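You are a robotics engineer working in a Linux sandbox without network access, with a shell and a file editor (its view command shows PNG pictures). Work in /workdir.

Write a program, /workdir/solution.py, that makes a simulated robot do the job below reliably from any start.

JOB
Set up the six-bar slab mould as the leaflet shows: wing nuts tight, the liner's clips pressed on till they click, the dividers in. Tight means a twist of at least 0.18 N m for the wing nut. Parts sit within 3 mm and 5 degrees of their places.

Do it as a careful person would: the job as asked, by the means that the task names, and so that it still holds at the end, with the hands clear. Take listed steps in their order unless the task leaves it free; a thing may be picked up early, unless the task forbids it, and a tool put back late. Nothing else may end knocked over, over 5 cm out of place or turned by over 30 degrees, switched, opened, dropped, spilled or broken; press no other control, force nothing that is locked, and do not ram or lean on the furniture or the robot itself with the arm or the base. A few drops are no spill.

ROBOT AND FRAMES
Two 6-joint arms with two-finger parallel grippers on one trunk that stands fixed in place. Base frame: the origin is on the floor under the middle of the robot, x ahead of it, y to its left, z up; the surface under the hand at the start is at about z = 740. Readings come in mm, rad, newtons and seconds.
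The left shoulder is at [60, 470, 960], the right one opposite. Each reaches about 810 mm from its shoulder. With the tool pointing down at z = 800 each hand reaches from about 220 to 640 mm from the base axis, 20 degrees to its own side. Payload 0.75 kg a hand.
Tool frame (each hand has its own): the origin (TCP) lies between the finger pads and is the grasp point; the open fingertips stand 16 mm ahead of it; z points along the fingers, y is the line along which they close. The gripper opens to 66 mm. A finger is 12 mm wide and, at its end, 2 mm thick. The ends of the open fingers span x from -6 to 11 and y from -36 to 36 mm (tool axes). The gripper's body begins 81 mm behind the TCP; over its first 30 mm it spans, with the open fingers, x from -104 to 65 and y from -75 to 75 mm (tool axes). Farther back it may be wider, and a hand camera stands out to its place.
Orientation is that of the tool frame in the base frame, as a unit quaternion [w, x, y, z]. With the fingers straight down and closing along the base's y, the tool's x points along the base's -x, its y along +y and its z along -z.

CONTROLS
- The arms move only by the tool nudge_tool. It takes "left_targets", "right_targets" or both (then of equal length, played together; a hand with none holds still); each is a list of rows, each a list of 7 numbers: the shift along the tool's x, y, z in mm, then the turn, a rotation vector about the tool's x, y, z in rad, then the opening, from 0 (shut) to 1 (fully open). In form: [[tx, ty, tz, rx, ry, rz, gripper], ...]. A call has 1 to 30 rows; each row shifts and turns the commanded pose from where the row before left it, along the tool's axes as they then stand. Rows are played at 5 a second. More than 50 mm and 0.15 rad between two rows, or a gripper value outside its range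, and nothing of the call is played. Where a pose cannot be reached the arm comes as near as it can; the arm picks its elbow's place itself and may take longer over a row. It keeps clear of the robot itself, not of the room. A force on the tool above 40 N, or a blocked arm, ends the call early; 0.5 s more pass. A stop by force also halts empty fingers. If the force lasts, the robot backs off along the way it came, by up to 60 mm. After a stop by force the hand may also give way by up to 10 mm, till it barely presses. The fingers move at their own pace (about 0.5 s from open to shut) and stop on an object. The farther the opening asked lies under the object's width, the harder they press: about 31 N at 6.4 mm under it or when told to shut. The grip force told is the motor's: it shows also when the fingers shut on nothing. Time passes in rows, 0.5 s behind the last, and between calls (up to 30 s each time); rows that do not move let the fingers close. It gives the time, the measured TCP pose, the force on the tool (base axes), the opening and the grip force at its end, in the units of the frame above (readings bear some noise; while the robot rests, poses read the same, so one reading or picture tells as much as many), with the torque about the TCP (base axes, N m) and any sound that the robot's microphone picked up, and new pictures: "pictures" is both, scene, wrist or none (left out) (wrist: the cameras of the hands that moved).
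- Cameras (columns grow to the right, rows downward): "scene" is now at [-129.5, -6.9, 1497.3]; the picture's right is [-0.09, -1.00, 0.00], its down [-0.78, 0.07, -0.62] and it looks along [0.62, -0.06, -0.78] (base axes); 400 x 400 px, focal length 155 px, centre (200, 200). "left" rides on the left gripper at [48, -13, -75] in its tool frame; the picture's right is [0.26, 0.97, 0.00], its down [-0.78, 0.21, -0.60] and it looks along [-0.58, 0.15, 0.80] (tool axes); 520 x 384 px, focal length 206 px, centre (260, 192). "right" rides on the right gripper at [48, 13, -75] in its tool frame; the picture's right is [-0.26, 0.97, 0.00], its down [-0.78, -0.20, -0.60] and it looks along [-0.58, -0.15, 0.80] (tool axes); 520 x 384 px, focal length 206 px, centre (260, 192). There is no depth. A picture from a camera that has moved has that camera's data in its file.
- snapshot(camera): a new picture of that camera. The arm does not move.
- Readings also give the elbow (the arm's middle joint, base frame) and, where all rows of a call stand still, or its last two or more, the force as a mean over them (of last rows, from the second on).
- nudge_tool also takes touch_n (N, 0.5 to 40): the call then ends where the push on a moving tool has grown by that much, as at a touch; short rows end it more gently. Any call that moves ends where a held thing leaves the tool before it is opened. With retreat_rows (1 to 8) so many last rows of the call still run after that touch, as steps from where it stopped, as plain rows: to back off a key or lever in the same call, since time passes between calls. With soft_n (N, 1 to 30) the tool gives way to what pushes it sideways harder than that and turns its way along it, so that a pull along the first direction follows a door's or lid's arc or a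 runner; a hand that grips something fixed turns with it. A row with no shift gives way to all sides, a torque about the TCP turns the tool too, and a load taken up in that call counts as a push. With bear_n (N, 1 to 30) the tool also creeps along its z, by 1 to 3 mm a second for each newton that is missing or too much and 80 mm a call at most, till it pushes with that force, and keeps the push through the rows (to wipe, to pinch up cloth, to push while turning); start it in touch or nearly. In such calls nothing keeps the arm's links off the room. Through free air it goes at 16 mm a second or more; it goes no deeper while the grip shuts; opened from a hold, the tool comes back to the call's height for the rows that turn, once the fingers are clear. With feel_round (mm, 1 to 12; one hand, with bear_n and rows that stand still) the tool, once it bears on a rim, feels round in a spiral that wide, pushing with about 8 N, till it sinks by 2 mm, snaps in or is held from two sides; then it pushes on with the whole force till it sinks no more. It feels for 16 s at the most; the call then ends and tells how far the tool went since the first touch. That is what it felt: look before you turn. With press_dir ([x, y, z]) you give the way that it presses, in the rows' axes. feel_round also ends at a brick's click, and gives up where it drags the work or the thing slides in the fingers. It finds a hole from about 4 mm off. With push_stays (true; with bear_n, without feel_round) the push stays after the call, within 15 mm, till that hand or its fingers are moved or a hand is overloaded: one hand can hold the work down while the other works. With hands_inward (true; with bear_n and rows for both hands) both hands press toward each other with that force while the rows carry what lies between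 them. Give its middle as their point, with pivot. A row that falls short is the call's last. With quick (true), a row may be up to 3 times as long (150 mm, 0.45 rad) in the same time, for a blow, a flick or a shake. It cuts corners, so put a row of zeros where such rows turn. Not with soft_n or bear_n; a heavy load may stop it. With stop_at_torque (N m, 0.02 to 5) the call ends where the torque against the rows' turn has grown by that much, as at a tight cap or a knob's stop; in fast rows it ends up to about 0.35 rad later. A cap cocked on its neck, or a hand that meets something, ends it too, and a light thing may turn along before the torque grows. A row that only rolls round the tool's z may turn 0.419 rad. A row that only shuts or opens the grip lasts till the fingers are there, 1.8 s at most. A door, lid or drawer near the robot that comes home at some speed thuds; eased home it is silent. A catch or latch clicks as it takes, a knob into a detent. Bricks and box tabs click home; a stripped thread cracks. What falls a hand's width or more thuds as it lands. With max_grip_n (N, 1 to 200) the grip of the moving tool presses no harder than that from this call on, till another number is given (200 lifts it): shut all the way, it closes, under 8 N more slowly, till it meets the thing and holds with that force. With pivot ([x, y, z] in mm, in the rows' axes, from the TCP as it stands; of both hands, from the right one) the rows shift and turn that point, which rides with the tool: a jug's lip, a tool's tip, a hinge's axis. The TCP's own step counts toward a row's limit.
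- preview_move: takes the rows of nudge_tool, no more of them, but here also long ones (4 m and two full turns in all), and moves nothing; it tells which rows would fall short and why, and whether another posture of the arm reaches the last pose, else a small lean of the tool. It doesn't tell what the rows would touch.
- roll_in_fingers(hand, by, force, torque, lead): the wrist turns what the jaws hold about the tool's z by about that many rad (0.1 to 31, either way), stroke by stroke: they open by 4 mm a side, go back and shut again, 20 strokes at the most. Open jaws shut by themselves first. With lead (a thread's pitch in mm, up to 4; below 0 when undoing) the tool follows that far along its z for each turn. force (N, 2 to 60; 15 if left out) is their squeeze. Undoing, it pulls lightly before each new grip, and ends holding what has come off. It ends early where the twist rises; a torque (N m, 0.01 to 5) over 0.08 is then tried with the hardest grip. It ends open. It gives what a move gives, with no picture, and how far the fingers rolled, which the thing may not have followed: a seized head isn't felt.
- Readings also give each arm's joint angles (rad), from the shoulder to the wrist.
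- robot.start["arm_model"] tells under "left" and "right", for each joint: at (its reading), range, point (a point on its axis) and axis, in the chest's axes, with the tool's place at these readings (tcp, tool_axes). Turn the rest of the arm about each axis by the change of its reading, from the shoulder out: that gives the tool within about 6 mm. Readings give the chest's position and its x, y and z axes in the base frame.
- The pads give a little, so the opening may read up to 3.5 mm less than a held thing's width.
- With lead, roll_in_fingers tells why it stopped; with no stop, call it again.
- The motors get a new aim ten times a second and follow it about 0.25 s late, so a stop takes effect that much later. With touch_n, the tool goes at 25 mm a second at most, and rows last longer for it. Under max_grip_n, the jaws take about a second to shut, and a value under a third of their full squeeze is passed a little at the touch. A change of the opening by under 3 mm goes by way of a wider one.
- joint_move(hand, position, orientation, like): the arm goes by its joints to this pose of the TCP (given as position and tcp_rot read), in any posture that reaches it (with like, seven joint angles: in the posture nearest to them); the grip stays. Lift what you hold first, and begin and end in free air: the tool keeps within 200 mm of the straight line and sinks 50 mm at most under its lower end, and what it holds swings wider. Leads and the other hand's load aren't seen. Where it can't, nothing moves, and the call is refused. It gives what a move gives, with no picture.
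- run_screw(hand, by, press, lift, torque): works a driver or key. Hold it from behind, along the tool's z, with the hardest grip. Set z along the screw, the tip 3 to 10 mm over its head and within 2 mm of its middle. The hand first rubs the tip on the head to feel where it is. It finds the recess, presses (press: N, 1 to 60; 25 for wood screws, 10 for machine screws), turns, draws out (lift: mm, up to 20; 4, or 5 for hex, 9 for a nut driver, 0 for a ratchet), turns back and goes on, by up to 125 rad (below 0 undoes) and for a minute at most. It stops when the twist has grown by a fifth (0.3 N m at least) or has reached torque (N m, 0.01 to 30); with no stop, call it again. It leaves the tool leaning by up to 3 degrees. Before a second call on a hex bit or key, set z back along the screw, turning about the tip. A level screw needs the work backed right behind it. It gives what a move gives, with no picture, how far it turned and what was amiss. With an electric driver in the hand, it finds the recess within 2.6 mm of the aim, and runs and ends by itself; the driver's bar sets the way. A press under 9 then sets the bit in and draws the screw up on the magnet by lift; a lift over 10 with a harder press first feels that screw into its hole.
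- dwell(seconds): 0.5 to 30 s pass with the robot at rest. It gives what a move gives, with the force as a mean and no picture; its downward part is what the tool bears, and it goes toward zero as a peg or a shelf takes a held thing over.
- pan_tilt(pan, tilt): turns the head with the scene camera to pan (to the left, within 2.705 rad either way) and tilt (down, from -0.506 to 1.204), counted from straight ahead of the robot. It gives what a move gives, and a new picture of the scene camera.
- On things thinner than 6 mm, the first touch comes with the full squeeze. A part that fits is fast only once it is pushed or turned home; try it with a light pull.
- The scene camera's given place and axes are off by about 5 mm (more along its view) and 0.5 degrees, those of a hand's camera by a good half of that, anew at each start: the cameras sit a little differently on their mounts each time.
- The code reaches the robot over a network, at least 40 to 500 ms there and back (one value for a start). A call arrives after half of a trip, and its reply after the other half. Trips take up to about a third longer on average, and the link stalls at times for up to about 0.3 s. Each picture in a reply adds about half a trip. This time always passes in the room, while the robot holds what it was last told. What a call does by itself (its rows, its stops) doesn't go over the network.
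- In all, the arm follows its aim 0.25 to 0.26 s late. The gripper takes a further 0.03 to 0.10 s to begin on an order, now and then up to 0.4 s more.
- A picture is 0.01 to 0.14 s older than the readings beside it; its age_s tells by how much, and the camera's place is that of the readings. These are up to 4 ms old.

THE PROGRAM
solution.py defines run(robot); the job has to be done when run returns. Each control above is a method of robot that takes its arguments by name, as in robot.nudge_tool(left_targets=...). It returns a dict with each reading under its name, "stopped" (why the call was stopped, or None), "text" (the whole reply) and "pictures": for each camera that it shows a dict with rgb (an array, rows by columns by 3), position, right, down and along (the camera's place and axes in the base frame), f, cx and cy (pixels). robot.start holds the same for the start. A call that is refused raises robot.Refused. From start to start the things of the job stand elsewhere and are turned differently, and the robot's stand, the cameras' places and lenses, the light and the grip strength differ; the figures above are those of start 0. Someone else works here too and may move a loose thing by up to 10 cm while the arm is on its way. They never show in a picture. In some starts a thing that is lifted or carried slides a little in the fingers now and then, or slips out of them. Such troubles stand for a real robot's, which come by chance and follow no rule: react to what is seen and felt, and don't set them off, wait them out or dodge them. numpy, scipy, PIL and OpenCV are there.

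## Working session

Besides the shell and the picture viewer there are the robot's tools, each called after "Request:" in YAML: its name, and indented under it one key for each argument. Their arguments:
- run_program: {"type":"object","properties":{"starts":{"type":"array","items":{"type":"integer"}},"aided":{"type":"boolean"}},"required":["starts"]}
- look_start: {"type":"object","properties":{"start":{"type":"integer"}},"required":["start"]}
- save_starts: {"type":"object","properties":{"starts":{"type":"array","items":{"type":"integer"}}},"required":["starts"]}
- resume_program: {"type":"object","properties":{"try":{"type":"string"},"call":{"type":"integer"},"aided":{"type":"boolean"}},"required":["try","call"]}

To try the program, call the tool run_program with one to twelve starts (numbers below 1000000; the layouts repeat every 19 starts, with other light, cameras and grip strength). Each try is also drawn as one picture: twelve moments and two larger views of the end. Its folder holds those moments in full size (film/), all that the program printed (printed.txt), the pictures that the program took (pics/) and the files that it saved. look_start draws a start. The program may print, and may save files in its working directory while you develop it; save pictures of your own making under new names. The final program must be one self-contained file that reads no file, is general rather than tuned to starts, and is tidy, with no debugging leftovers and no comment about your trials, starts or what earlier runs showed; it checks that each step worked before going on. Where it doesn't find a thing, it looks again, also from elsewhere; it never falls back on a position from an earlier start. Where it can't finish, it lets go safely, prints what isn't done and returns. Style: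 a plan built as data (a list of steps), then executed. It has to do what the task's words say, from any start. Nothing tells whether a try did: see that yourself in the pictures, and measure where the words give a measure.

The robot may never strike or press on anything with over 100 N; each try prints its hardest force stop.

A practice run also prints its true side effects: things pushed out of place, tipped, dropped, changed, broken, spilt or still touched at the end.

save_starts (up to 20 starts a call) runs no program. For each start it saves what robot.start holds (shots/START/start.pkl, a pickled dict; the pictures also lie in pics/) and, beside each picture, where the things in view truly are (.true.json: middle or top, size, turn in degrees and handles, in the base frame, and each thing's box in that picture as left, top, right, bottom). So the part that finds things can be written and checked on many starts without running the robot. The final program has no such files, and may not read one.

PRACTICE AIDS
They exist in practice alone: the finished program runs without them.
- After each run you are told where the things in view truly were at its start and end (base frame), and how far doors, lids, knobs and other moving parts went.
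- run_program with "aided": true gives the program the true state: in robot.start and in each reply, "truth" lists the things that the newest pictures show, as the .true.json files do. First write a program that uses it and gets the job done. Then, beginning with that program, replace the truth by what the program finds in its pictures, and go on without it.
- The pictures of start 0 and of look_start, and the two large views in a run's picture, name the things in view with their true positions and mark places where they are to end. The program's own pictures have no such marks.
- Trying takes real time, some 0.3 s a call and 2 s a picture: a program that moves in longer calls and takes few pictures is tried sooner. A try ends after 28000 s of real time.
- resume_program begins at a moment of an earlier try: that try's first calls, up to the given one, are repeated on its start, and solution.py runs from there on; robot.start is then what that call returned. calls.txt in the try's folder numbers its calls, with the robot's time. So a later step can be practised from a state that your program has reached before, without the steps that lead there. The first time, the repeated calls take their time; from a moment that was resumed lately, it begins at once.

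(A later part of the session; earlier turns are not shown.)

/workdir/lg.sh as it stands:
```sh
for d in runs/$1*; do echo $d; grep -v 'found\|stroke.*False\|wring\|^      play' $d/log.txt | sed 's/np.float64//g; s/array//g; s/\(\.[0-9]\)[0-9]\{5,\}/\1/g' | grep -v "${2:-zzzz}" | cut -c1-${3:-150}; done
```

```bash
cd /workdir; F='s/np.float64//g; s/array//g; s/\(\.[0-9]\)[0-9]\{5,\}/\1/g'; sed -n '/far right clip \[424/,/near right clip \[681/p' runs/041_start34/log.txt | sed "$F" | cut -c1-170
```

```text
STEP press on the far right clip [424 1017s cpu 98]
  [426 1028s] inspect (72.4, ([  63., -219.,   13.]), (-115.0), (4.0)) (([  64., -220.,   14.]), -21.0, 0)
  [428 1039s] inspect (70.2, ([-52., 391.,  14.]), (-105.0), (2.0)) (([-52., 390.,  14.]), -104.0, 0)
  [432 1052s] took clip [ 1. -0.] left w 28 27.7 True lean 44.7 [-0.5 -2.9 -0.3]
  [433 1053s] approach left early 0.0 lean 44.3 cost 0.6
  [436 1062s] align [ 0.5 -0.8 -2.1] [0.5 0.8 2.2] 0
  [438 1065s] depth [[-0.5 -0.5 8.4] [-0.6 -0.5 8.2]] 0
  [440 1069s] align [-0.5 -1. -1.1] [0.6 1.1 1.2] 0
  [441 1071s] press 8 [[-0.1 -0. 0.4] [-0.3 -0. 0.2]] False [-6.4 5.2 7.5] (([112., -64.,  75.]), -90.0, 1)
  [442 1073s] press 16 [[ 0.1 -0.2 0.2] [-0.1 -0.2 0. ]] False [ 0.6 -0.2 9.6] (([112., -64.,  75.]), -90.0, 0)
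  [443 1074s] press 24 [[ 0.6 0. 0. ] [ 0.3 0. -0.2]] False [ 4.7 -5.1 12.7] (([112., -64.,  75.]), -90.0, 1)
      play 444 left 1 e [ -0.  15. -42.  -5.  29.  16.] w 27.7
  [447 1078s] left at [[ 0.4 -0.1 1.5] [ 0.2 -0.1 1.3]] 0 (([113., -66.,  75.]), -90.0, 0)
  [453 1089s] left at [[-0.7 -2.1 0.4] [-0.7 -2.1 0.5]] 0 (([112., -65.,  75.]), -90.0, 0)
  [459 1098s] left at [[-1.2 -2. -0.6] [-1.3 -2. -0.5]] 0 (([110., -64.,  75.]), -90.0, 0)
      play 463 left 3 e [ -4.  25. -44.   8.  17. -12.] w 0.0
  [465 1108s] left at [[-1.1 -2.2 -0.6] [-1.1 -2.2 -0.8]] 0 (([110., -64.,  75.]), -90.0, 0)
TROUBLE press on the far right clip: the clip does not go all the way down
STEP press on the far right clip [465 1108s cpu 122]
  [470 1119s] took clip [ 1. -1.] left w 31.5 30.8 True lean 46.0 [ 1.8 0.4 -2.6]
      play 471 left 3 e [ -0.  21. -40.   7.  10. -20.] w 30.8
  [471 1121s] approach left early 0.0 lean 44.9 cost 0.4
  [474 1127s] align [-0.8 -0.9 -0. ] [0.8 1. 0.2] 0
  [476 1130s] depth [[-2.4 -1.6 4.6] [-2.9 -1.6 4.1]] 1
  [479 1137s] align [-2.4 -3.5 -0.7] [2.6 3.6 1. ] 4
  [480 1140s] press 8 [[-2.7 -3.3 1.4] [-2.8 -3.3 1.5]] False [-4.7 3. 2.6] (([113., -65.,  75.]), -90.0, 1)
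  [481 1142s] press 16 [[-2.5 -3.9 1.2] [-2.5 -3.9 1.4]] False [-2.8 -0.1 10.1] (([113., -65.,  75.]), -90.0, 2)
  [482 1144s] press 24 [[-2.3 -4. 0.4] [-2.4 -4. 0.6]] False [-0.5 -2.9 14.9] (([113., -66.,  75.]), -90.0, 1)
  [488 1155s] jump left clip 35.4 118 69.3 114 [ 0.45 0.58 5.42 0.01 0.04 -0.01]
  [488 1155s] left at [[ 0.8 -0.2 5.8] [ 0.5 -0.2 4.6]] 0 (([111., -69.,  75.]), -92.0, 0)
  [496 1173s] left at [[-0.1 -0.1 0. ] [-0.1 -0.1 0. ]] 3 (([111., -73.,  75.]), -91.0, 0)
TROUBLE press on the far right clip: the clip is not in its place
STEP press on the far right clip [502 1214s cpu 223]
  [504 1250s] inspect (75.9, ([ 123., -208.,   13.]), (-130.0), (5.0)) (([ 122., -206.,   14.]), 142.0, 0)
  [506 1260s] inspect (80.5, ([-115.,  -36.,   15.]), (-90.0), (2.0)) (([-115.,  -35.,   14.]), 90.0, 0)
  [511 1280s] took clip [2. 1.] left w 31.5 30.8 True lean 2.6 [-0.2 -1.2 -1.5]
  [512 1281s] held not seen clip
  [519 1301s] inspect (91.3, ([-15., 383.,  14.]), (149.0), (1.0)) (([-15., 383.,  14.]), -31.0, 0)
  [523 1313s] took clip [ 1. -1.] left w 31.5 30.8 True lean 37.1 [-0.4 -3.4 -0.4]
  [524 1314s] approach left early 0.0 lean 37.7 cost 1.2
  [528 1327s] align [ 3.8 -1.7 10.3] [ 3.9 1.8 10.7] 2
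  [530 1330s] depth [[ 5.7 -4.2 29.7] [ 5.4 -4.1 30.2]] 0
      play 531 left 24 e [ -1.  -2. -52.  -7.   7. -23.] w 30.8
  [532 1337s] depth [[ 9.5 -6.5 29.2] [ 9.1 -6.5 29.8]] 0
  [533 1342s] jump right clip 31.7 44 66.5 63 [-0.08 3.91 -1.36 0.01 0. 0. ]
  [533 1342s] watcher True
      play 534 left 1 e [ -5.  11. -43.  -1.   5. -12.] w 30.8
      play 538 left 1 e [ -3.   9. -43.  -1.  12. -14.] w 30.8
  [539 1350s] align [ 5.9 -2.7 9.3] [5.9 2.8 9.7] 0
  [541 1354s] jump left clip 52.1 118 65.7 125 [ 0.05 -6.87 2.6 -0.02 0. 0. ]
  [542 1354s] jump right clip 22.3 42 68.8 69 [ 0.06 6.04 -1.86 -0.02 0. -0. ]
  [542 1354s] depth [[ 6.3 -5.9 29.2] [ 5.9 -5.9 29.7]] 0
  [544 1361s] jump left clip 48.8 118 62.4 127 [-0.1 -7.06 1.81 0.01 0. 0. ]
  [545 1361s] jump right clip 16.0 46 69.9 71 [ 0.01 6.74 -1.7 -0.02 0. 0. ]
  [545 1361s] depth [[ 7.1 -6.5 29.5] [ 6.8 -6.5 30. ]] 0
  [546 1364s] jump left clip 46.1 117 64.3 119 [ 0.3 -6.32 1.41 0.02 -0. -0. ]
  [547 1364s] jump right clip 13.4 45 74.7 72 [-0.05 6.07 -1.46 -0.01 0. 0.01]
  [548 1366s] jump left clip 45.9 117 65.7 119 [ 0.24 -5.17 1.14 0.02 -0.01 0. ]
  [549 1366s] jump right clip 11.9 44 70.1 67 [-0.1 5.49 -1.96 -0.01 0. 0.01]
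  [550 1369s] jump left clip 44.7 115 66.8 118 [ 0.24 -5.03 1.71 0.02 -0. -0.01]
  [551 1369s] jump right clip 11.9 42 67.9 65 [-0.02 5.18 -0.87 -0.02 0. -0. ]
  [551 1369s] align [ 3. -3.7 10.3] [ 3.2 3.9 10.7] 0
  [554 1373s] jump right clip 23.7 46 76.3 72 [ 0.02 5.5 -1.37 -0. 0. -0. ]
  [554 1373s] depth [[ 8. -5.3 28.9] [ 7.5 -5.3 29.2]] 0
  [557 1380s] jump right clip 36.7 60 78.5 67 [-0. 1.69 -0.34 -0.03 0. -0. ]
  [557 1380s] depth [[ 7.6 -6.6 29.1] [ 7. -6.6 29.6]] 0
  [558 1383s] jump left clip 46.4 115 67.4 119 [ 0.15 -5.65 1.61 0.02 0. -0. ]
  [559 1383s] jump right clip 5.2 45 71.8 72 [ 0.08 6.55 -1.75 0.01 -0. -0.01]
  [560 1386s] jump left clip 49.7 119 70.4 121 [ 0.56 -6.13 1.67 -0.01 -0. -0. ]
  [561 1386s] jump right clip 7.7 44 65.7 68 [-0.08 5.59 -2.29 -0.01 0. 0.01]
  [562 1388s] jump left clip 47.1 116 68.1 117 [ 0.16 -5.09 2.09 0.01 0. -0. ]
  [563 1388s] jump right clip 10.4 45 68.0 75 [-0.07 5.2 -1.55 -0.01 0. 0. ]
  [563 1388s] align [ 4. -3.6 9.9] [ 4.1 3.8 10.3] 0
  [566 1392s] jump right clip 21.4 55 65.4 69 [ 0.04 4.7 -1. -0.01 -0. 0. ]
  [566 1392s] depth [[ 7. -5. 29.2] [ 6.8 -5. 29.3]] 0
  [569 1399s] depth [[ 8.3 -6.2 29.3] [ 7.6 -6.2 29.8]] 0
  [570 1402s] jump left clip 45.2 117 67.1 117 [ 0.18 -6.35 1.32 0.01 -0. -0. ]
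  [571 1402s] jump right clip 19.1 44 70.9 70 [-0.01 5.83 -1.17 -0.03 0. 0. ]
  [572 1404s] jump left clip 39.4 115 65.6 125 [-0.28 -4.97 0.71 0.03 0. 0. ]
  [573 1404s] jump right clip 25.4 42 69.9 65 [ 0.05 5.72 -1.55 0.01 -0. -0. ]
  [575 1407s] align [ 4.7 -3.6 9.7] [ 4.9 3.8 10. ] 0
  [578 1411s] jump right clip 21.1 57 73.9 67 [ 0.01 3.79 -0.67 -0.02 0. 0. ]
  [578 1411s] depth [[ 7.1 -5.1 29.3] [ 6.8 -5.1 29.5]] 0
  [581 1418s] depth [[ 8.7 -6.6 29.1] [ 8.1 -6.6 29.6]] 0
TROUBLE press on the far right clip: the clip does not go in
STEP press on the far right clip [582 1422s cpu 265]
  [582 1422s] approach left early 0.0 lean 40.7 cost 0.5
      play 583 left 2 e [ -3.  12. -46.   9.  12. -26.] w 30.8
      play 584 left 2 e [ -1.  11. -45.  -1.  15. -20.] w 30.8
  [586 1429s] align [ 3.3 -3.7 10.1] [ 3.5 4. 10.5] 0
      play 587 left 7 e [  1.  -6. -41.  -8.  10. -22.] w 30.8
  [588 1432s] depth [[ 5.4 -5.7 29.3] [ 5. -5.7 29.8]] 0
      play 589 left 24 e [  2.  -0. -53.  -8.  13. -20.] w 30.8
  [590 1439s] depth [[ 6.4 -7.4 29.6] [ 6. -7.4 30.2]] 0
  [591 1441s] jump right clip 15.9 59 72.5 58 [-0.01 3.85 -0.88 -0.01 0. 0. ]
  [591 1441s] watcher True
  [597 1448s] align [ 4. -3.5 10.3] [ 4.1 3.6 10.5] 0
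      play 598 left 7 e [  1.  -4. -42. -14.   8. -18.] w 30.8
  [600 1452s] jump right clip 19.1 56 69.4 67 [ 0.01 2.53 -0.71 -0.04 -0. 0. ]
  [600 1452s] depth [[ 7.9 -6.1 29.1] [ 7.6 -6.1 29.5]] 0
  [603 1460s] depth [[ 7.4 -5.8 29.3] [ 6.7 -5.8 29.8]] 0
  [608 1469s] jump left clip 30.9 117 73.5 117 [ 1.5 -6.89 1.97 0.02 -0.02 -0. ]
  [609 1469s] jump right clip 4.2 43 72.1 66 [-0.07 6.81 -2.07 0. 0. 0. ]
  [609 1469s] align [ 4.4 -4.3 10. ] [ 4.5 4.4 11. ] 0
  [612 1473s] jump right clip 25.5 54 74.2 65 [ 0.07 6.56 -1.76 -0.01 -0. -0. ]
  [612 1473s] depth [[ 7.3 -6.2 28.8] [ 7. -6.2 29.5]] 0
  [615 1480s] jump right clip 29.2 42 65.5 70 [ 0.06 6.11 -1.27 0.01 0. -0. ]
  [615 1480s] depth [[ 7.1 -7.5 28.9] [ 6.6 -7.5 29.5]] 0
  [616 1483s] jump left clip 49.2 118 74.3 115 [ 0.24 -6.43 1.49 -0. 0. 0. ]
  [617 1483s] jump right clip 16.0 44 65.8 63 [-0.06 5.7 -1.48 -0.03 0. 0.01]
  [618 1485s] jump left clip 41.1 116 66.7 119 [-0.09 -5.08 1.13 0.03 0. 0. ]
  [619 1485s] jump right clip 11.7 45 64.3 62 [ 0.03 5.95 -1.75 0. -0. -0. ]
  [620 1488s] jump left clip 47.9 116 74.1 116 [-0.03 -5.78 1.72 -0. -0. -0. ]
      play 620 left 1 e [  1.  20. -63.   2.  20. -21.] w 30.8 [ 0.96  0.99  0.77 -0.74  1.03  1.25]
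  [621 1488s] align [-0.8 -6.1 11.2] [ 0.9 6.2 11.6] 1
  [624 1492s] jump right clip 19.4 57 72.1 59 [-0.13 7.4 -1.77 0. 0. 0.01]
  [624 1492s] depth [[ 9.1 -8.4 28.8] [ 8.9 -8.4 29.3]] 0
  [626 1499s] jump left clip 40.8 117 69.7 118 [-0.01 -7.12 1.67 -0. -0. -0.01]
  [627 1499s] jump right clip 11.2 48 71.5 61 [ 0.12 7.04 -1.64 -0. -0. -0. ]
  [627 1499s] depth [[ 7.4 -6.8 29. ] [ 6.7 -6.8 29.8]] 0
  [628 1502s] jump left clip 43.7 117 74.1 118 [ 0.08 -6.98 1.6 0. -0. -0. ]
  [629 1502s] jump right clip 14.3 41 67.5 63 [ 0.07 6.84 -1.99 -0. -0. -0. ]
  [630 1504s] jump left clip 58.3 125 80.8 117 [ 0.25 -6.61 1.95 0. 0. -0. ]
  [631 1504s] jump right clip 21.3 50 69.4 60 [-0.03 7.09 -1.81 0. 0. 0. ]
  [632 1507s] jump left clip 55.9 123 81.4 127 [-0.18 -6.54 1.67 -0. 0.01 0.01]
  [633 1507s] jump right clip 22.9 46 66.0 63 [-0.02 6. -0.92 -0.02 0. 0. ]
  [633 1507s] align [ 1.2 -5.4 10. ] [ 1.2 5.4 10.1] 0
  [636 1510s] jump right clip 34.4 49 63.0 65 [ 0.06 5.03 -0.7 -0.02 -0. -0. ]
  [636 1510s] depth [[ 7. -6.7 29.7] [ 6.5 -6.7 30. ]] 0
  [639 1518s] jump right clip 25.3 48 74.5 69 [ 0.08 5.35 -1.14 0. -0. -0. ]
  [639 1518s] depth [[ 6.9 -7.1 28.8] [ 6.3 -7.1 29.3]] 0
TROUBLE press on the far right clip: the clip does not go in
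  [648 1543s] found clip 81.7 [-17.3 242.1 15.4] 1.0
  [648 1543s] found clip 75.2 [112.3 -64.4 75.5] 1.0
STEP press on the far right clip [648 1543s cpu 292]
  [650 1552s] left at [[-0. 0.3 0. ] [ 0. 0.3 0. ]] 2 (([113., -70.,  75.]), -91.0, 0)
TROUBLE press on the far right clip: the clip is not in its place
  [653 1559s] found clip 72.5 [112.5 -70.9 74.1] 1.1
STEP press on the far right clip [653 1559s cpu 295]
GIVEN UP press on the far right clip
STEP press on the far left clip [655 1565s cpu 295]
  [657 1573s] inspect (68.6, ([-17., 241.,  15.]), (120.0), (1.0)) (([-17., 242.,  14.]), -60.0, 0)
  [661 1584s] took clip [3. 1.] left w 31.5 30.8 True lean 18.1 [ 0.7 0.7 -0.2]
  [662 1586s] approach left early 0.0 lean 15.4 cost 0.0
  [666 1597s] align [ 1.8 -2.1 1.8] [1.8 2.1 1.9] 0
  [668 1600s] depth [[ 0.8 -2. 9.1] [ 0.8 -2. 9.2]] 0
  [669 1602s] align [ 0.2 -0.9 -0.5] [0.3 0.9 0.6] 0
  [670 1604s] press 8 [[-1.6 -1.1 -0.7] [-1.7 -1.1 -0.6]] False [ 0.4 -0.3 1.5] (([112.,  61.,  77.]), 89.0, 2)
   !! 671 nudge_tool heard: snap
  [671 1606s] press 16 [[-1.3 0.2 -2.7] [-1.3 0.2 -2.6]] True [ 3.9 -0.5 6.5] (([113.,  62.,  75.]), 90.0, 1)
   !! 672 nudge_tool heard: pop
  [675 1610s] left at [[ 1.7 -0.2 3.2] [ 1.7 -0.2 3.4]] 0 (([114.,  61.,  75.]), 90.0, 0)
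   !! 678 nudge_tool heard: snap
  [681 1620s] left at [[0.1 0.3 1.1] [0. 0.3 1.2]] 0 (([113.,  62.,  75.]), 90.0, 0)
STEP press on the near right clip [681 1620s cpu 306]
```

```bash
cd /workdir; wc -l src/*.py
```

```text
    97 src/a_geometry.py
   202 src/b_shapes.py
   233 src/c_vision.py
   116 src/d_arm.py
   230 src/e_world.py
   213 src/f_moves.py
   303 src/g_find.py
   330 src/h_plan.py
   532 src/i_skills.py
    56 src/j_job.py
  2312 total
```

```bash
cd /workdir; cat src/i_skills.py
```

```text
# ---------------------------------------------------------------- handling parts

IN_FINGERS = spread((1.5, 0.3, 1.5), (1.0, 1.5, 0.7))  # of a part just grasped, in the tool's axes
SLIPPED = spread((3.0, 0.1, 3.0), (0.3, 4.0, 0.3))
NUDGED = spread((5, 5, 1), (2, 2, 6))
SETTLING, JAMMED = spread((1, 1, 1.5), 0.7), spread((0.5, 0.5, 6), (2, 2, 0.5))
SEATED, ON_STUD = spread((0.8, 0.8, 0.1), (0.1, 0.1, 0.4)), spread((0.5, 0.5, 0.3), (0.5, 0.5, 10))
TIGHT = 0.42  # N m as read, with the wrist's friction
START_TWIST = 20 * DEGREE
FORK_GAP, FORK_LIFT, HALF_PITCH = 20.0, 24.0, 0.5


def in_part_axes(covariance, place):
    carry = adjoint(inverse(place))
    return carry @ covariance @ carry.T


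def foot_points(kind, pose):
    """The corners of the face of a part's box that is lowest in this pose, in the part's axes."""
    corners = np.array(list(product(*zip(kind.shape.low, kind.shape.high))))
    return corners[np.argsort(apply(pose, corners)[:, 2])[:4]]


class Handler(Finder):
    """Takes parts, carries them and lets them go."""

    def __init__(self, robot, world):
        super().__init__(robot, world)
        self.shunned = []  # grasps that have failed

    def glide(self, arm, tools, step=20.0, **options):
        return self.play(arm, self.straight(arm, tools, step), **options)

    def go_near(self, arm, tool, standoff, **options):
        """Travels to a standoff from which the hand can go straight to a tool pose."""
        return self.travel(arm, arm.solve(standoff, arm.solve(tool)[0])[0], **options)

    def widest(self, arm, tool, least):
        """The widest opening for which there is room: it gives the camera the best view."""
        terrain = Terrain(self.world)
        return FULL_OPENING if terrain.clearance(apply(tool, arm.shape(FULL_OPENING).skin(5)), 2) > 0 else least

    def line_up(self, part, move):
        """Brings the open fingers before a part, and makes sure by sight that it is there."""
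        arm, grasp, sightings = move.arm, move.grasp, part.sightings
        standoff = shift(z=-4 - min(part.kind.shape.radius, 24))
        if not part.holder:
            part.slack = about_middle(part.kind, part.pose, NUDGED)
        tool = part.pose @ grasp.pose
        self.go_near(arm, tool, tool @ BACK_OFF, grip=self.widest(arm, tool @ BACK_OFF, grasp.opening), look=True)
        for _ in range(4):
            if part.misses and not part.holder:
                break
            self.glide(arm, [part.pose @ grasp.pose @ standoff], grip=grasp.opening, look=True)
            miss = to_vector(inverse(part.pose @ grasp.pose) @ arm.tool())
            if abs(miss[1]) + 8 * norm(miss[3:]) < (grasp.opening - grasp.width) / 2 - 0.8 and abs(miss[0]) < 3:
                break
        if part.sightings == sightings or part.misses:
            note('not seen', part.kind.name, part.misses)
            if not part.holder:
                self.world.lose(part)
                raise Trouble('the %s is not where it was' % part.kind.name)

    def take(self, part, move):
        """Grasps a part that stands on the table or is held by the other hand."""
        arm, grasp, giver = move.arm, move.grasp, part.holder
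        self.shunned.append(grasp)
        self.line_up(part, move)
        part.inspected = bool(giver)
        self.glide(arm, [part.pose @ grasp.pose], step=8, push=grasp.push, rest=1)
        miss = to_vector(inverse(arm.tool()) @ part.pose @ grasp.pose)
        if abs(miss[2]) > 6:
            raise Trouble('the fingers do not get round the %s' % part.kind.name)
        self.play(arm, [None], grip=0, rest=2)
        note('took', part.kind.name, np.degrees([np.arccos(part.pose[2, 2]), np.arcsin(part.pose[2, 0])]).round(), arm.name, 'w', grasp.width, arm.opening, grasp.firm, 'lean', np.degrees(np.arccos(-arm.tool()[2, 2])), miss[:3])
        grasp = min(filter(None, (grasp, grasp.other)), key=lambda grasp: abs(grasp.width - 0.9 - arm.opening))
        if not max(grasp.width - 3.7, grasp.width / 3) < arm.opening < grasp.width + 2:
            self.let_go(arm, move.grasp.opening)
            raise Trouble('the fingers missed the %s' % part.kind.name)
        place = from_vector(miss * (1, 0, 1, 0, 1, 0)) @ inverse(grasp.pose)
        self.world.put(part, arm.tool() @ place, in_part_axes(IN_FINGERS, place), arm)
        arm.grasp, part.inspected, part.slack = grasp, True, in_part_axes(2 * SLIPPED, place)
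        if giver:
            self.let_go(giver, min(giver.opening + 20, FULL_OPENING))
            self.look(arm)
        else:
            self.glide(arm, [shift(z=rise) @ arm.tool() for rise in (6, 40)], look=True)
        self.shunned.pop()
        if part.misses:
            note('held not seen', part.kind.name)

    def shove(self, part):
        """Pushes a part that cannot be grasped to where there is more room; tells whether it could."""
        stroke = Planner(self.world, part).shove()
        if stroke:
            arm, tools, push = stroke
            note('shove', part.kind.name, part.middle, push)
            self.go_near(arm, tools[0], shift(z=30) @ tools[0], grip=0, look=True)
            self.glide(arm, tools + [frame(None, 35 * Z - 0.2 * push) @ tools[-1]], step=6)
            self.world.put(part, frame(None, push) @ part.pose, about_middle(part.kind, part.pose, NUDGED))
            self.world.jolt()
            part.inspected = False
        return bool(stroke)

    def withdraw(self, arm):
        """Gets a hand, with what it holds, out from among things."""
        if not arm.held and Terrain(self.world).clearance(arm.cloud(arm.joints, 8), 2) < 10:
            self.let_go(arm, min(max(arm.opening, arm.grip) + 6, FULL_OPENING))
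        for _ in range(5):
            if Terrain(self.world).clearance(arm.cloud(arm.joints, 8), 2) < 10:
                self.glide(arm, [shift(z=25) @ arm.tool()], step=8)

    def put_away(self, arm):
        """Sets the held part down on a free spot, to be looked for and grasped anew."""
        part = arm.held
        move = Planner(self.world, part).parking()
        if move:
            self.set_down(move)
            self.world.lose(part)

    def stand_back(self):
        for arm in self.world.arms:
            with suppress(Trouble, self.robot.Refused):
                if arm.held:
                    self.put_away(arm)
                self.park(arm)

    def let_go(self, arm, opening):
        """Opens the fingers and backs away, rising as it does so if something stands behind the hand."""
        self.play(arm, [None], grip=opening, rest=1)
        tool, terrain = arm.tool(), Terrain(self.world)
        ends = [shift(z=rise) @ tool @ shift(z=-back) for back, rise in ((45, 0), (35, 12), (28, 25))]
        end = max(ends, key=lambda end: min(terrain.hand_clearance(arm, end, opening, 2), 5))
        self.glide(arm, [tool @ shift(z=-8), end])

    def release(self, arm, covariance):
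        """Takes the strain off the held part, opens the fingers and backs away."""
        part = arm.held
        self.play(arm, [arm.joints], rest=1)
        self.world.put(part, part.pose, covariance)
        self.let_go(arm, min(arm.opening + 10, FULL_OPENING))

    def set_down(self, move):
        arm, part = move.arm, move.arm.held
        tool = move.pose @ inverse(part.place)
        self.go_near(arm, tool, shift(z=35) @ tool, look=True)
        tool = move.pose @ inverse(part.place)
        self.glide(arm, [shift(z=8) @ tool, shift(z=-1.5) @ tool], step=8, rest=1)
        self.release(arm, spread((1.5, 1.5, 0.3), (0.5, 0.5, 3)))
        part.place, part.inspected = come_to_rest(part.pose), False

    def hand_over(self, part, move):
        giver = part.holder
        tool = move.pose @ inverse(part.place)
        self.go_near(giver, tool, tool, look=True)
        self.take(part, move)

    def watch(self, arm, target, later):
        """Brings the other hand's camera to see a point from the side, clear of this arm's `later` tool poses."""
        other, terrain = self.world.other(arm), Terrain(self.world)
        joints, cost, directions = self.viewpoints(other, target, (170, 220, 270, 320))
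        distances = norm(other.tool(joints)[:, :3, 3] - target)
        cost += 4 * np.abs(directions @ unit(arm.camera()[:3, 3] - target)) + 3 * directions[:, 2] + distances / 40
        body = cKDTree(arm.cloud(np.array([arm.joints] + self.straight(arm, later, 30))).reshape(-1, 3))
        hand = cKDTree(apply(arm.tool(), arm.shape().skin(12)))
        for index in np.argsort(cost)[:1200]:
            sight = target + np.outer(np.arange(30, 160, 10), directions[index])
            if terrain.clearance(sight, 0) > 0 and self.apart(sight, hand, 18):
                cloud = other.cloud(joints[index], 12, FULL_OPENING)
                if terrain.clearance(cloud, 2) > 12 and self.apart(cloud, body, 45):
                    stops = self.route(other, joints[index])
                    if stops:
                        with suppress(Trouble):
                            self.follow(other, stops, grip=FULL_OPENING, look=True)
                            return other
        return None


class Fitter(Handler):
    """Fits parts into the mould. The methods that carry out a step return its part."""

    def __init__(self, robot, world):
        super().__init__(robot, world)
        self.base = self.guide = world.add(BASE, shift(BASE_X), spread((0.7, 0.7, 0.05), (0.02, 0.02, 0.3)))
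        self.base.goal, self.base.seated = np.eye(4), True

    def mould(self):
        """The pose of the base, as the part has it that guides the present one."""
        return settled(self.guide.pose @ inverse(self.guide.goal), 0.0)

    def recover(self, anew):
        """After a trouble: frees the hands, puts away what they hold if so told, and looks for what is missing."""
        self.world.jolt()
        for arm in 2 * self.world.arms:
            with suppress(Trouble, self.robot.Refused):
                self.withdraw(arm)
        with suppress(Trouble, self.robot.Refused):
            for arm in self.world.arms:
                if arm.held and (not arm.grasp or anew and arm.held.kind not in (LONG_DIVIDER, SHORT_DIVIDER)):
                    self.put_away(arm)
            while self.world.missing:
                part = self.world.missing.pop()
                in_seat = [] if part.goal is None else [shift(z=height) @ self.mould() @ part.goal for height in (0, 7)]
                self.seek(part, in_seat + [part.pose])

    def find_parts(self, _):
        self.explore()

    def seat_of(self, step):
        *origin, yaw = step.place
        place = self.mould() @ shift(*origin)
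        if yaw is None:
            return Seat([place @ turn(2, angle * DEGREE) for angle in range(0, 360, 15)], step.entry, step.early, START_TWIST)
        return Seat([place @ turn(2, yaw * DEGREE) @ twin for twin in step.kind.twins], step.entry, step.early)

    def loose(self, step):
        return [part for part in self.world.parts if part.kind is step.kind and not part.seated]

    def bring(self, step):
        """Gets a part for a step into a hand that can seat it; returns that hand's move."""
        for _ in range(10):
            held = [arm.held for arm in self.world.arms if arm.held]
            seat = apply(self.seat_of(step).goals[0], step.kind.shape.centre)
            stuck = [part for part in self.loose(step) if norm(part.middle - seat) < 40]
            parts = held or stuck or self.loose(step)
            ways = [(Planner(self.world, part, self.shunned).way(self.seat_of(step)), part) for part in parts]
            way, part = min(ways, key=lambda way: way[0][0] if way[0] else 1e3 + way[1].inspected, default=(None, None))
            if part and part.kind.small and not part.inspected:
                self.inspect(part)
            elif not way:
                if part and not held and self.shove(part):
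                    continue
                if not held:
                    self.explore()
                raise Trouble('no %s can be brought to its place' % step.kind.name)
            else:
                _, take, stop, placing = way
                if not part.holder:
                    self.take(part, take)
                    if stuck:
                        self.withdraw(take.arm)
                elif not stop:
                    return placing
                elif stop.arm is part.holder:
                    self.set_down(stop)
                else:
                    self.hand_over(part, stop)
        raise Trouble('the %s does not get into the right hand' % step.kind.name)

    def misfit(self, part):
        """How far each corner of a part's foot is from its place."""
        goal = self.mould() @ part.goal
        points = foot_points(part.kind, goal)
        return apply(part.pose, points) - apply(goal, points)

    def over_goal(self, arm, height):
        """The tool pose that holds the part `height` above its place."""
        return shift(z=height) @ self.mould() @ arm.held.goal @ inverse(arm.held.place)

    def align(self, arm, height, watcher, tolerance):
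        for _ in range(3):
            self.glide(arm, [self.over_goal(arm, height)], look=True)
            if watcher:
                self.look(watcher)
            misfit = self.misfit(arm.held) - height * Z
            if np.abs(misfit[:, :2]).max() < tolerance:
                break
        note('align', misfit.mean(0), np.abs(misfit).max(0), arm.held.misses)

    def stir(self, arm, height, radius):
        """Rubs the held part round on what bears it, so that it drops into its seat."""
        part, phases = arm.held, np.arange(1, 23) * 0.85
        swing = np.minimum(radius / part.kind.shape.radius, 2 * DEGREE)
        goal, tools = shift(z=height) @ self.mould() @ part.goal, []
        for size, phase in zip(np.minimum(0.4 + phases / 12, 1), phases):
            tools.append(shift(*size * radius * np.array([np.cos(phase), np.sin(phase)])) @ goal
                         @ turn(2, size * swing * np.sin(0.62 * phase)) @ inverse(part.place))
        self.glide(arm, tools + [self.over_goal(arm, height)], rest=1)

    def depth(self, arm, watcher):
        """How high the highest corner of the held part's foot is over its place, by sight."""
        self.world.loosen(arm.held, in_part_axes(SLIPPED / 4, arm.held.place))
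        for eye in filter(None, (arm, watcher)):
            self.look(eye)
        note('depth', self.misfit(arm.held)[[0, 3]], arm.held.misses)
        return self.misfit(arm.held)[:, 2].max()

    def approach(self, step, move):
        """Carries the held part over its place."""
        arm, part = move.arm, move.arm.held
        note('approach', arm.name, 'early', move.early, 'lean', np.degrees(np.arccos(-move.tool[2, 2])), 'cost', move.cost)
        part.goal = inverse(self.mould()) @ move.pose
        self.world.loosen(part, in_part_axes(SLIPPED / 4, part.place))
        self.go_near(arm, self.over_goal(arm, move.early), self.over_goal(arm, step.entry + 20), look=True)

    def second_eye(self, step, move):
        """Has the other hand watch the held part go in, if there is room for it."""
        lowest = self.over_goal(move.arm, move.early)
        target = apply(move.pose, foot_points(step.kind, move.pose)).mean(0) + step.entry * Z
        return self.watch(move.arm, target, [lowest, lowest @ BACK_OFF])

    def enter(self, step, move):
        """Lowers the held part into the mouth of its seat."""
        arm, watcher = move.arm, None
        self.approach(step, move)
        for attempt in range(5):
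            if attempt == (0 if step.kind is LONG_WALL else 1):
                watcher = self.second_eye(step, move)
                note('watcher', bool(watcher))
            self.align(arm, step.entry + 4, watcher, 1.2)
            self.glide(arm, [self.over_goal(arm, step.entry - 6)], step=3, rest=1)
            if self.depth(arm, watcher) < step.entry - 3:
                return
            self.stir(arm, step.entry - 6, 2.0)
            if self.depth(arm, watcher) < step.entry - 3:
                return
        raise Trouble('the %s does not go in' % step.kind.name)

    def height_of(self, part, arm):
        """How far a part that was left in its seat stands proud of it, as a hand sees it; infinite if it is not there."""
        self.world.put(part, self.mould() @ part.goal, about_middle(part.kind, self.mould() @ part.goal, SETTLING))
        part.slack = about_middle(part.kind, part.pose, JAMMED)
        sightings = part.sightings
        if arm:
            self.look(arm)
        if part.sightings == sightings:
            self.circle(part.middle, (200, 250), 35, 2)
        note('left at', self.misfit(part)[[0, 3]], part.misses, truth_of(ROBOT, part.kind, part.middle))
        part.slack = None
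        return np.inf if part.sightings == sightings else np.abs(self.misfit(part)[:, 2]).max()

    def press_down(self, part, force):
        """Presses on the higher end of a part with the tips of shut fingers; returns the arm."""
        shape, goal = part.kind.shape, self.mould() @ part.goal
        top = goal[2, 3] + LINER_FLOOR if part.kind is LINER else apply(goal, shape.points)[:, 2].max()
        spot = settled(goal, top) @ shift(np.clip(20 * part.pose[2, 0], -0.5, 0.5) * shape.high[0])
        move = Planner(self.world, part).press(spot)
        if move is None:
            raise Trouble('no hand can press on the %s' % part.kind.name)
        arm, proud = move.arm, max(self.misfit(part)[:, 2].max(), 0)
        self.go_near(arm, move.tool, shift(z=proud + 25 + 55 * (part.kind is LINER)) @ move.tool, grip=0, look=True)
        self.glide(arm, [shift(z=proud + 3) @ move.tool, move.tool], step=5)
        self.play(arm, [arm.solve(move.tool, arm.joints)[0]] * 3, push=np.linspace(0, force, 4)[1:], rest=2)
        self.glide(arm, [shift(z=12) @ move.tool, shift(z=40 + 40 * (part.kind is LINER)) @ move.tool])
        self.play(arm, [None], grip=FULL_OPENING)
        return arm

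    def leave(self, step, part, arm):
        """Lets a part go in its seat, and presses on it till it is all the way down and, if it is a clip, has clicked."""
        if part.holder:
            self.release(arm, SETTLING)
        for force in (12, 22, 32, None):
            proud = self.height_of(part, arm)
            if np.isinf(proud):
                self.world.lose(part)
                raise Trouble('the %s is not in its place' % part.kind.name)
            if self.clicked() if part.kind is CLIP else proud < 2.2:
                self.world.put(part, self.mould() @ part.goal, about_middle(part.kind, part.pose, SEATED))
                part.seated = True
                self.world.jolt()
                return part
            if force:
                arm = self.press_down(part, force)
        part.jammed = True
        raise Trouble('the %s does not go all the way down' % part.kind.name)

    def clicked(self):
        return self.clicks > sum(part.seated and part.kind is CLIP for part in self.world.parts)

    def fallen_in(self, step):
        """The part that has slipped out of the fingers into the seat of this step, if any has."""
        for part, goal in product(self.loose(step), self.seat_of(step).goals):
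            misfit = apply(part.pose, part.kind.shape.points) - apply(goal, part.kind.shape.points)
            if not part.holder and not part.jammed and np.abs(misfit[:, :2]).max() < 5 and misfit[:, 2].min() < step.entry - 6:
                part.goal = inverse(self.mould()) @ goal
                return part
        return None

    def insert(self, step):
        self.guide = next((part for part in self.world.parts if part.seated and part.kind is step.guide), self.base)
        part = self.fallen_in(step)
        if part:
            return self.leave(step, part, None)
        move = self.bring(step)
        self.enter(step, move)
        if step.kind is CLIP:
            self.snap_on(move.arm)
        else:
            self.glide(move.arm, [self.over_goal(move.arm, move.early - 1)], step=8, rest=1)
            note('down', self.misfit(move.arm.held)[[0, 3]])
        return self.leave(step, move.arm.held, move.arm)

    def snap_on(self, arm):
        """Presses the held clip down, harder each time, till it clicks."""
        self.align(arm, 6, None, 1.2)
        for force in (8, 16, 24):
            if not self.clicked():
                self.glide(arm, [self.over_goal(arm, 0)], step=4, push=force, rest=2)
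                note('press', force, self.misfit(arm.held)[[0, 3]], self.clicked(), np.array(ROBOT.last[arm.name + '_force']), truth_of(ROBOT, CLIP, arm.held.middle))

    def on_stud(self, step):
        """The nut that sits on the stud of this step already, if one does."""
        for nut in self.loose(step):
            x, y, height = apply(inverse(self.mould()), nut.pose[:3, 3]) - step.place[:3]
            if not nut.holder and np.hypot(x, y) < 2.5 and height < step.entry + 1 and nut.pose[2, 2] > 0.98:
                nut.goal, nut.seated = shift(*step.place[:3]), True
                return nut
        return None

    def start_nut(self, step):
        """Turns a nut on the tip of its stud, till a light pull shows that the thread has caught."""
        self.guide = self.base
        nut = self.on_stud(step)
        if nut:
            return nut
        move = self.bring(step)
        arm, nut, watcher = move.arm, move.arm.held, None
        self.approach(step, move)
        first, last = (nut.goal @ turn(2, s * START_TWIST) for s in BOTH)
        for attempt in range(5):
            if attempt == 1:
                watcher = self.second_eye(step, move)
            nut.goal = first
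            self.align(arm, step.entry + 3, watcher, 0.9)
            self.glide(arm, [self.over_goal(arm, step.entry - 1)], step=2, rest=1)
            nut.goal = last
            self.glide(arm, [self.over_goal(arm, step.entry - 1)], push=6, rest=1)
            pressed = nut.middle[2]
            self.glide(arm, [self.over_goal(arm, step.entry + 6)], step=2, rest=1)
            note('pull', nut.middle[2] - pressed, pressed)
            if nut.middle[2] - pressed < 4:
                self.glide(arm, [self.over_goal(arm, step.entry - 1)], step=4)
                self.release(arm, ON_STUD)
                nut.place, nut.seated = shift(z=step.entry - 2) @ self.mould() @ nut.goal, True
                return nut
            self.world.loosen(nut, in_part_axes(SLIPPED, nut.place))
        raise Trouble('the thread of the wing nut does not catch')

    def fork(self, arm, seat, lean, height, back=0.0):
        """The posture with the open fingers to both sides of the hub of a nut that is `height` above its seat."""
        away = seat - arm.base[:3, 3]
        tips, wings = max(height + 2, 2 + 13.7 * np.sin(lean)), height + 11
        tool = (frame(None, seat + wings * Z) @ turn(2, np.arctan2(away[1], away[0])) @ turn(1, np.pi - lean)
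                @ shift(z=(wings - tips) / np.cos(lean) - 16 - back))
        return arm.solve(tool)

    def see_nut(self, nut, views):
        """Finds by sight how a nut sits on its stud; returns its pose."""
        for _ in range(2):
            seat, others = self.mould() @ nut.goal, self.world.things([nut])
            fits = [fit_shape(views, NUT.shape, shift(z=height) @ seat @ turn(2, yaw * DEGREE), spread((1, 1, 2), (1, 1, 12)), others)
                    for yaw in range(0, 180, 30) for height in (1, 5)]
            fit = max(filter(None, fits), key=lambda fit: fit.share, default=None)
            note('nut', fit and fit.share * 100, fit and fit.count, fit and fit.pose[:3, 3] - seat[:3, 3], fit and heading(fit.pose) / DEGREE, truth_of(ROBOT, NUT, nut.middle))
            if fit and fit.share > 0.6:
                return fit.pose
            views = self.circle(nut.middle, (130, 170), 35, 2)
        self.world.lose(nut)
        raise Trouble('the wing nut does not show on its stud')

    def wring(self, arm):
        """Rolls the wrist on in small steps; tells whether the twist has become that of a tight nut."""
        joints = arm.joints
        for step in range(1, 9):
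            with suppress(Trouble):  # the wings prise at the fingers, which can pass for a grip being lost
                self.play(arm, [joints - np.eye(6)[5] * arm.side * 0.1 * step], rest=2)
            note('wring', arm.twist * 100, arm.joints[5] / DEGREE)
            if abs(arm.twist) > TIGHT:
                return True
        return False

    def run_down(self, arm, nut, lean):
        """Turns a nut by half turns, with the fingers as a fork round its hub, till the twist rises."""
        def rolled(joints, rolls):
            return [np.r_[joints[:5] + bias, arm.side * roll * DEGREE] for roll in rolls]
        seat, bias, back = apply(self.mould(), nut.goal[:3, 3]), np.zeros(5), []
        high = self.fork(arm, seat, lean, 6, FORK_LIFT)[0]
        begin = min(range(-60, 120, 3), key=lambda roll: abs(np.sin(heading(arm.tool(rolled(high, [roll])[0])) - heading(nut.pose))))
        self.travel(arm, rolled(high, [begin])[0], grip=FORK_GAP)
        for _ in range(int((nut.pose[2, 3] - seat[2]) / HALF_PITCH) + 6):
            height = nut.pose[2, 3] - seat[2]
            low, middle, high = (self.fork(arm, seat, lean, height, lift)[0] for lift in (0, FORK_LIFT / 2, FORK_LIFT))
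            self.play(arm, back + rolled(middle, [begin]) + rolled(low, [begin]), grip=FORK_GAP, rest=1)
            short = arm.tool()[:3, 3] - arm.tool(low)[:3, 3]
            if short[2] > 7:
                raise Trouble('the fingers do not get round the wing nut')
            bias = np.clip(bias + 0.5 * (low - arm.joints)[:5], -0.015, 0.015)
            arm.grip = 14.5 + 5.5 * np.sin(lean)
            stopped = self.roll(arm, arm.side * -113 * DEGREE, 0.41 if height > 1.2 else 0.2, 0.3)
            note('stroke', float(height), arm.twist * 100, stopped, arm.joints[5] / DEGREE, short, arm.tool()[:3, 3] - arm.tool(low)[:3, 3])
            if stopped or abs(arm.twist) > 0.25:
                return
            back, begin = rolled(low, (-90, -68)) + rolled(middle, [-68]) + rolled(high, np.linspace(-68, 112, 9)), 112
            nut.place = shift(z=-min(height, HALF_PITCH)) @ nut.place
        raise Trouble('the wing nut does not come down')

    def tighten(self, step):
        self.guide, seat = self.base, apply(self.base.pose, step.place[:3])
        nut = min((part for part in self.world.parts if part.kind is NUT and part.seated), key=lambda part: norm(part.middle - seat))
        arm, lean = min(product(self.world.arms, np.arange(0, 40, 2) * DEGREE),
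                        key=lambda choice: self.fork(choice[0], seat, choice[1], 3)[1] + (choice[1] / (14 * DEGREE)) ** 2)
        above, level = self.fork(arm, seat, lean, 6, FORK_LIFT + 10)[0], nut.pose[2, 3]
        note('fork', arm.name, lean / DEGREE)
        view = self.travel(arm, np.r_[above[:5], 0], grip=FULL_OPENING, look=True)
        self.world.put(nut, settled(self.see_nut(nut, [view]), level), ON_STUD)
        self.run_down(arm, nut, lean)
        tight = self.wring(arm)
        self.let_go(arm, FORK_GAP + 10)
        self.world.jolt()
        pose = self.see_nut(nut, self.circle(nut.middle, (130, 170), 60, 1))
        self.world.put(nut, settled(pose, np.clip(pose[2, 3], seat[2], seat[2] + 6)), ON_STUD)
        if not tight or pose[2, 3] > seat[2] + 4:
            raise Trouble('the wing nut is not tight yet')
        return nut

    def review(self, _):
        """Looks at the finished mould: every part has to show in its place."""
        sightings = {part: part.sightings for part in self.world.parts if part.seated}
        self.circle(self.base.middle, (230, 280), 25, 3)
        for part, before in sightings.items():
            if part.sightings == before:
                self.circle(part.middle, (140, 180), 35, 3)
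            note('review', part.kind.name, part.sightings - before, np.abs(self.misfit(part)).max(0), part.misses, truth_of(ROBOT, part.kind, part.middle))
            if part.sightings == before and part is not self.base:
                self.world.lose(part)
                raise Trouble('the %s does not show in its place' % part.kind.name)
            if part.kind is CLIP and self.clicks < STOCK[CLIP]:
                self.press_down(part, 22)
        if self.clicks < STOCK[CLIP]:
            raise Trouble('a clip has come off')
```

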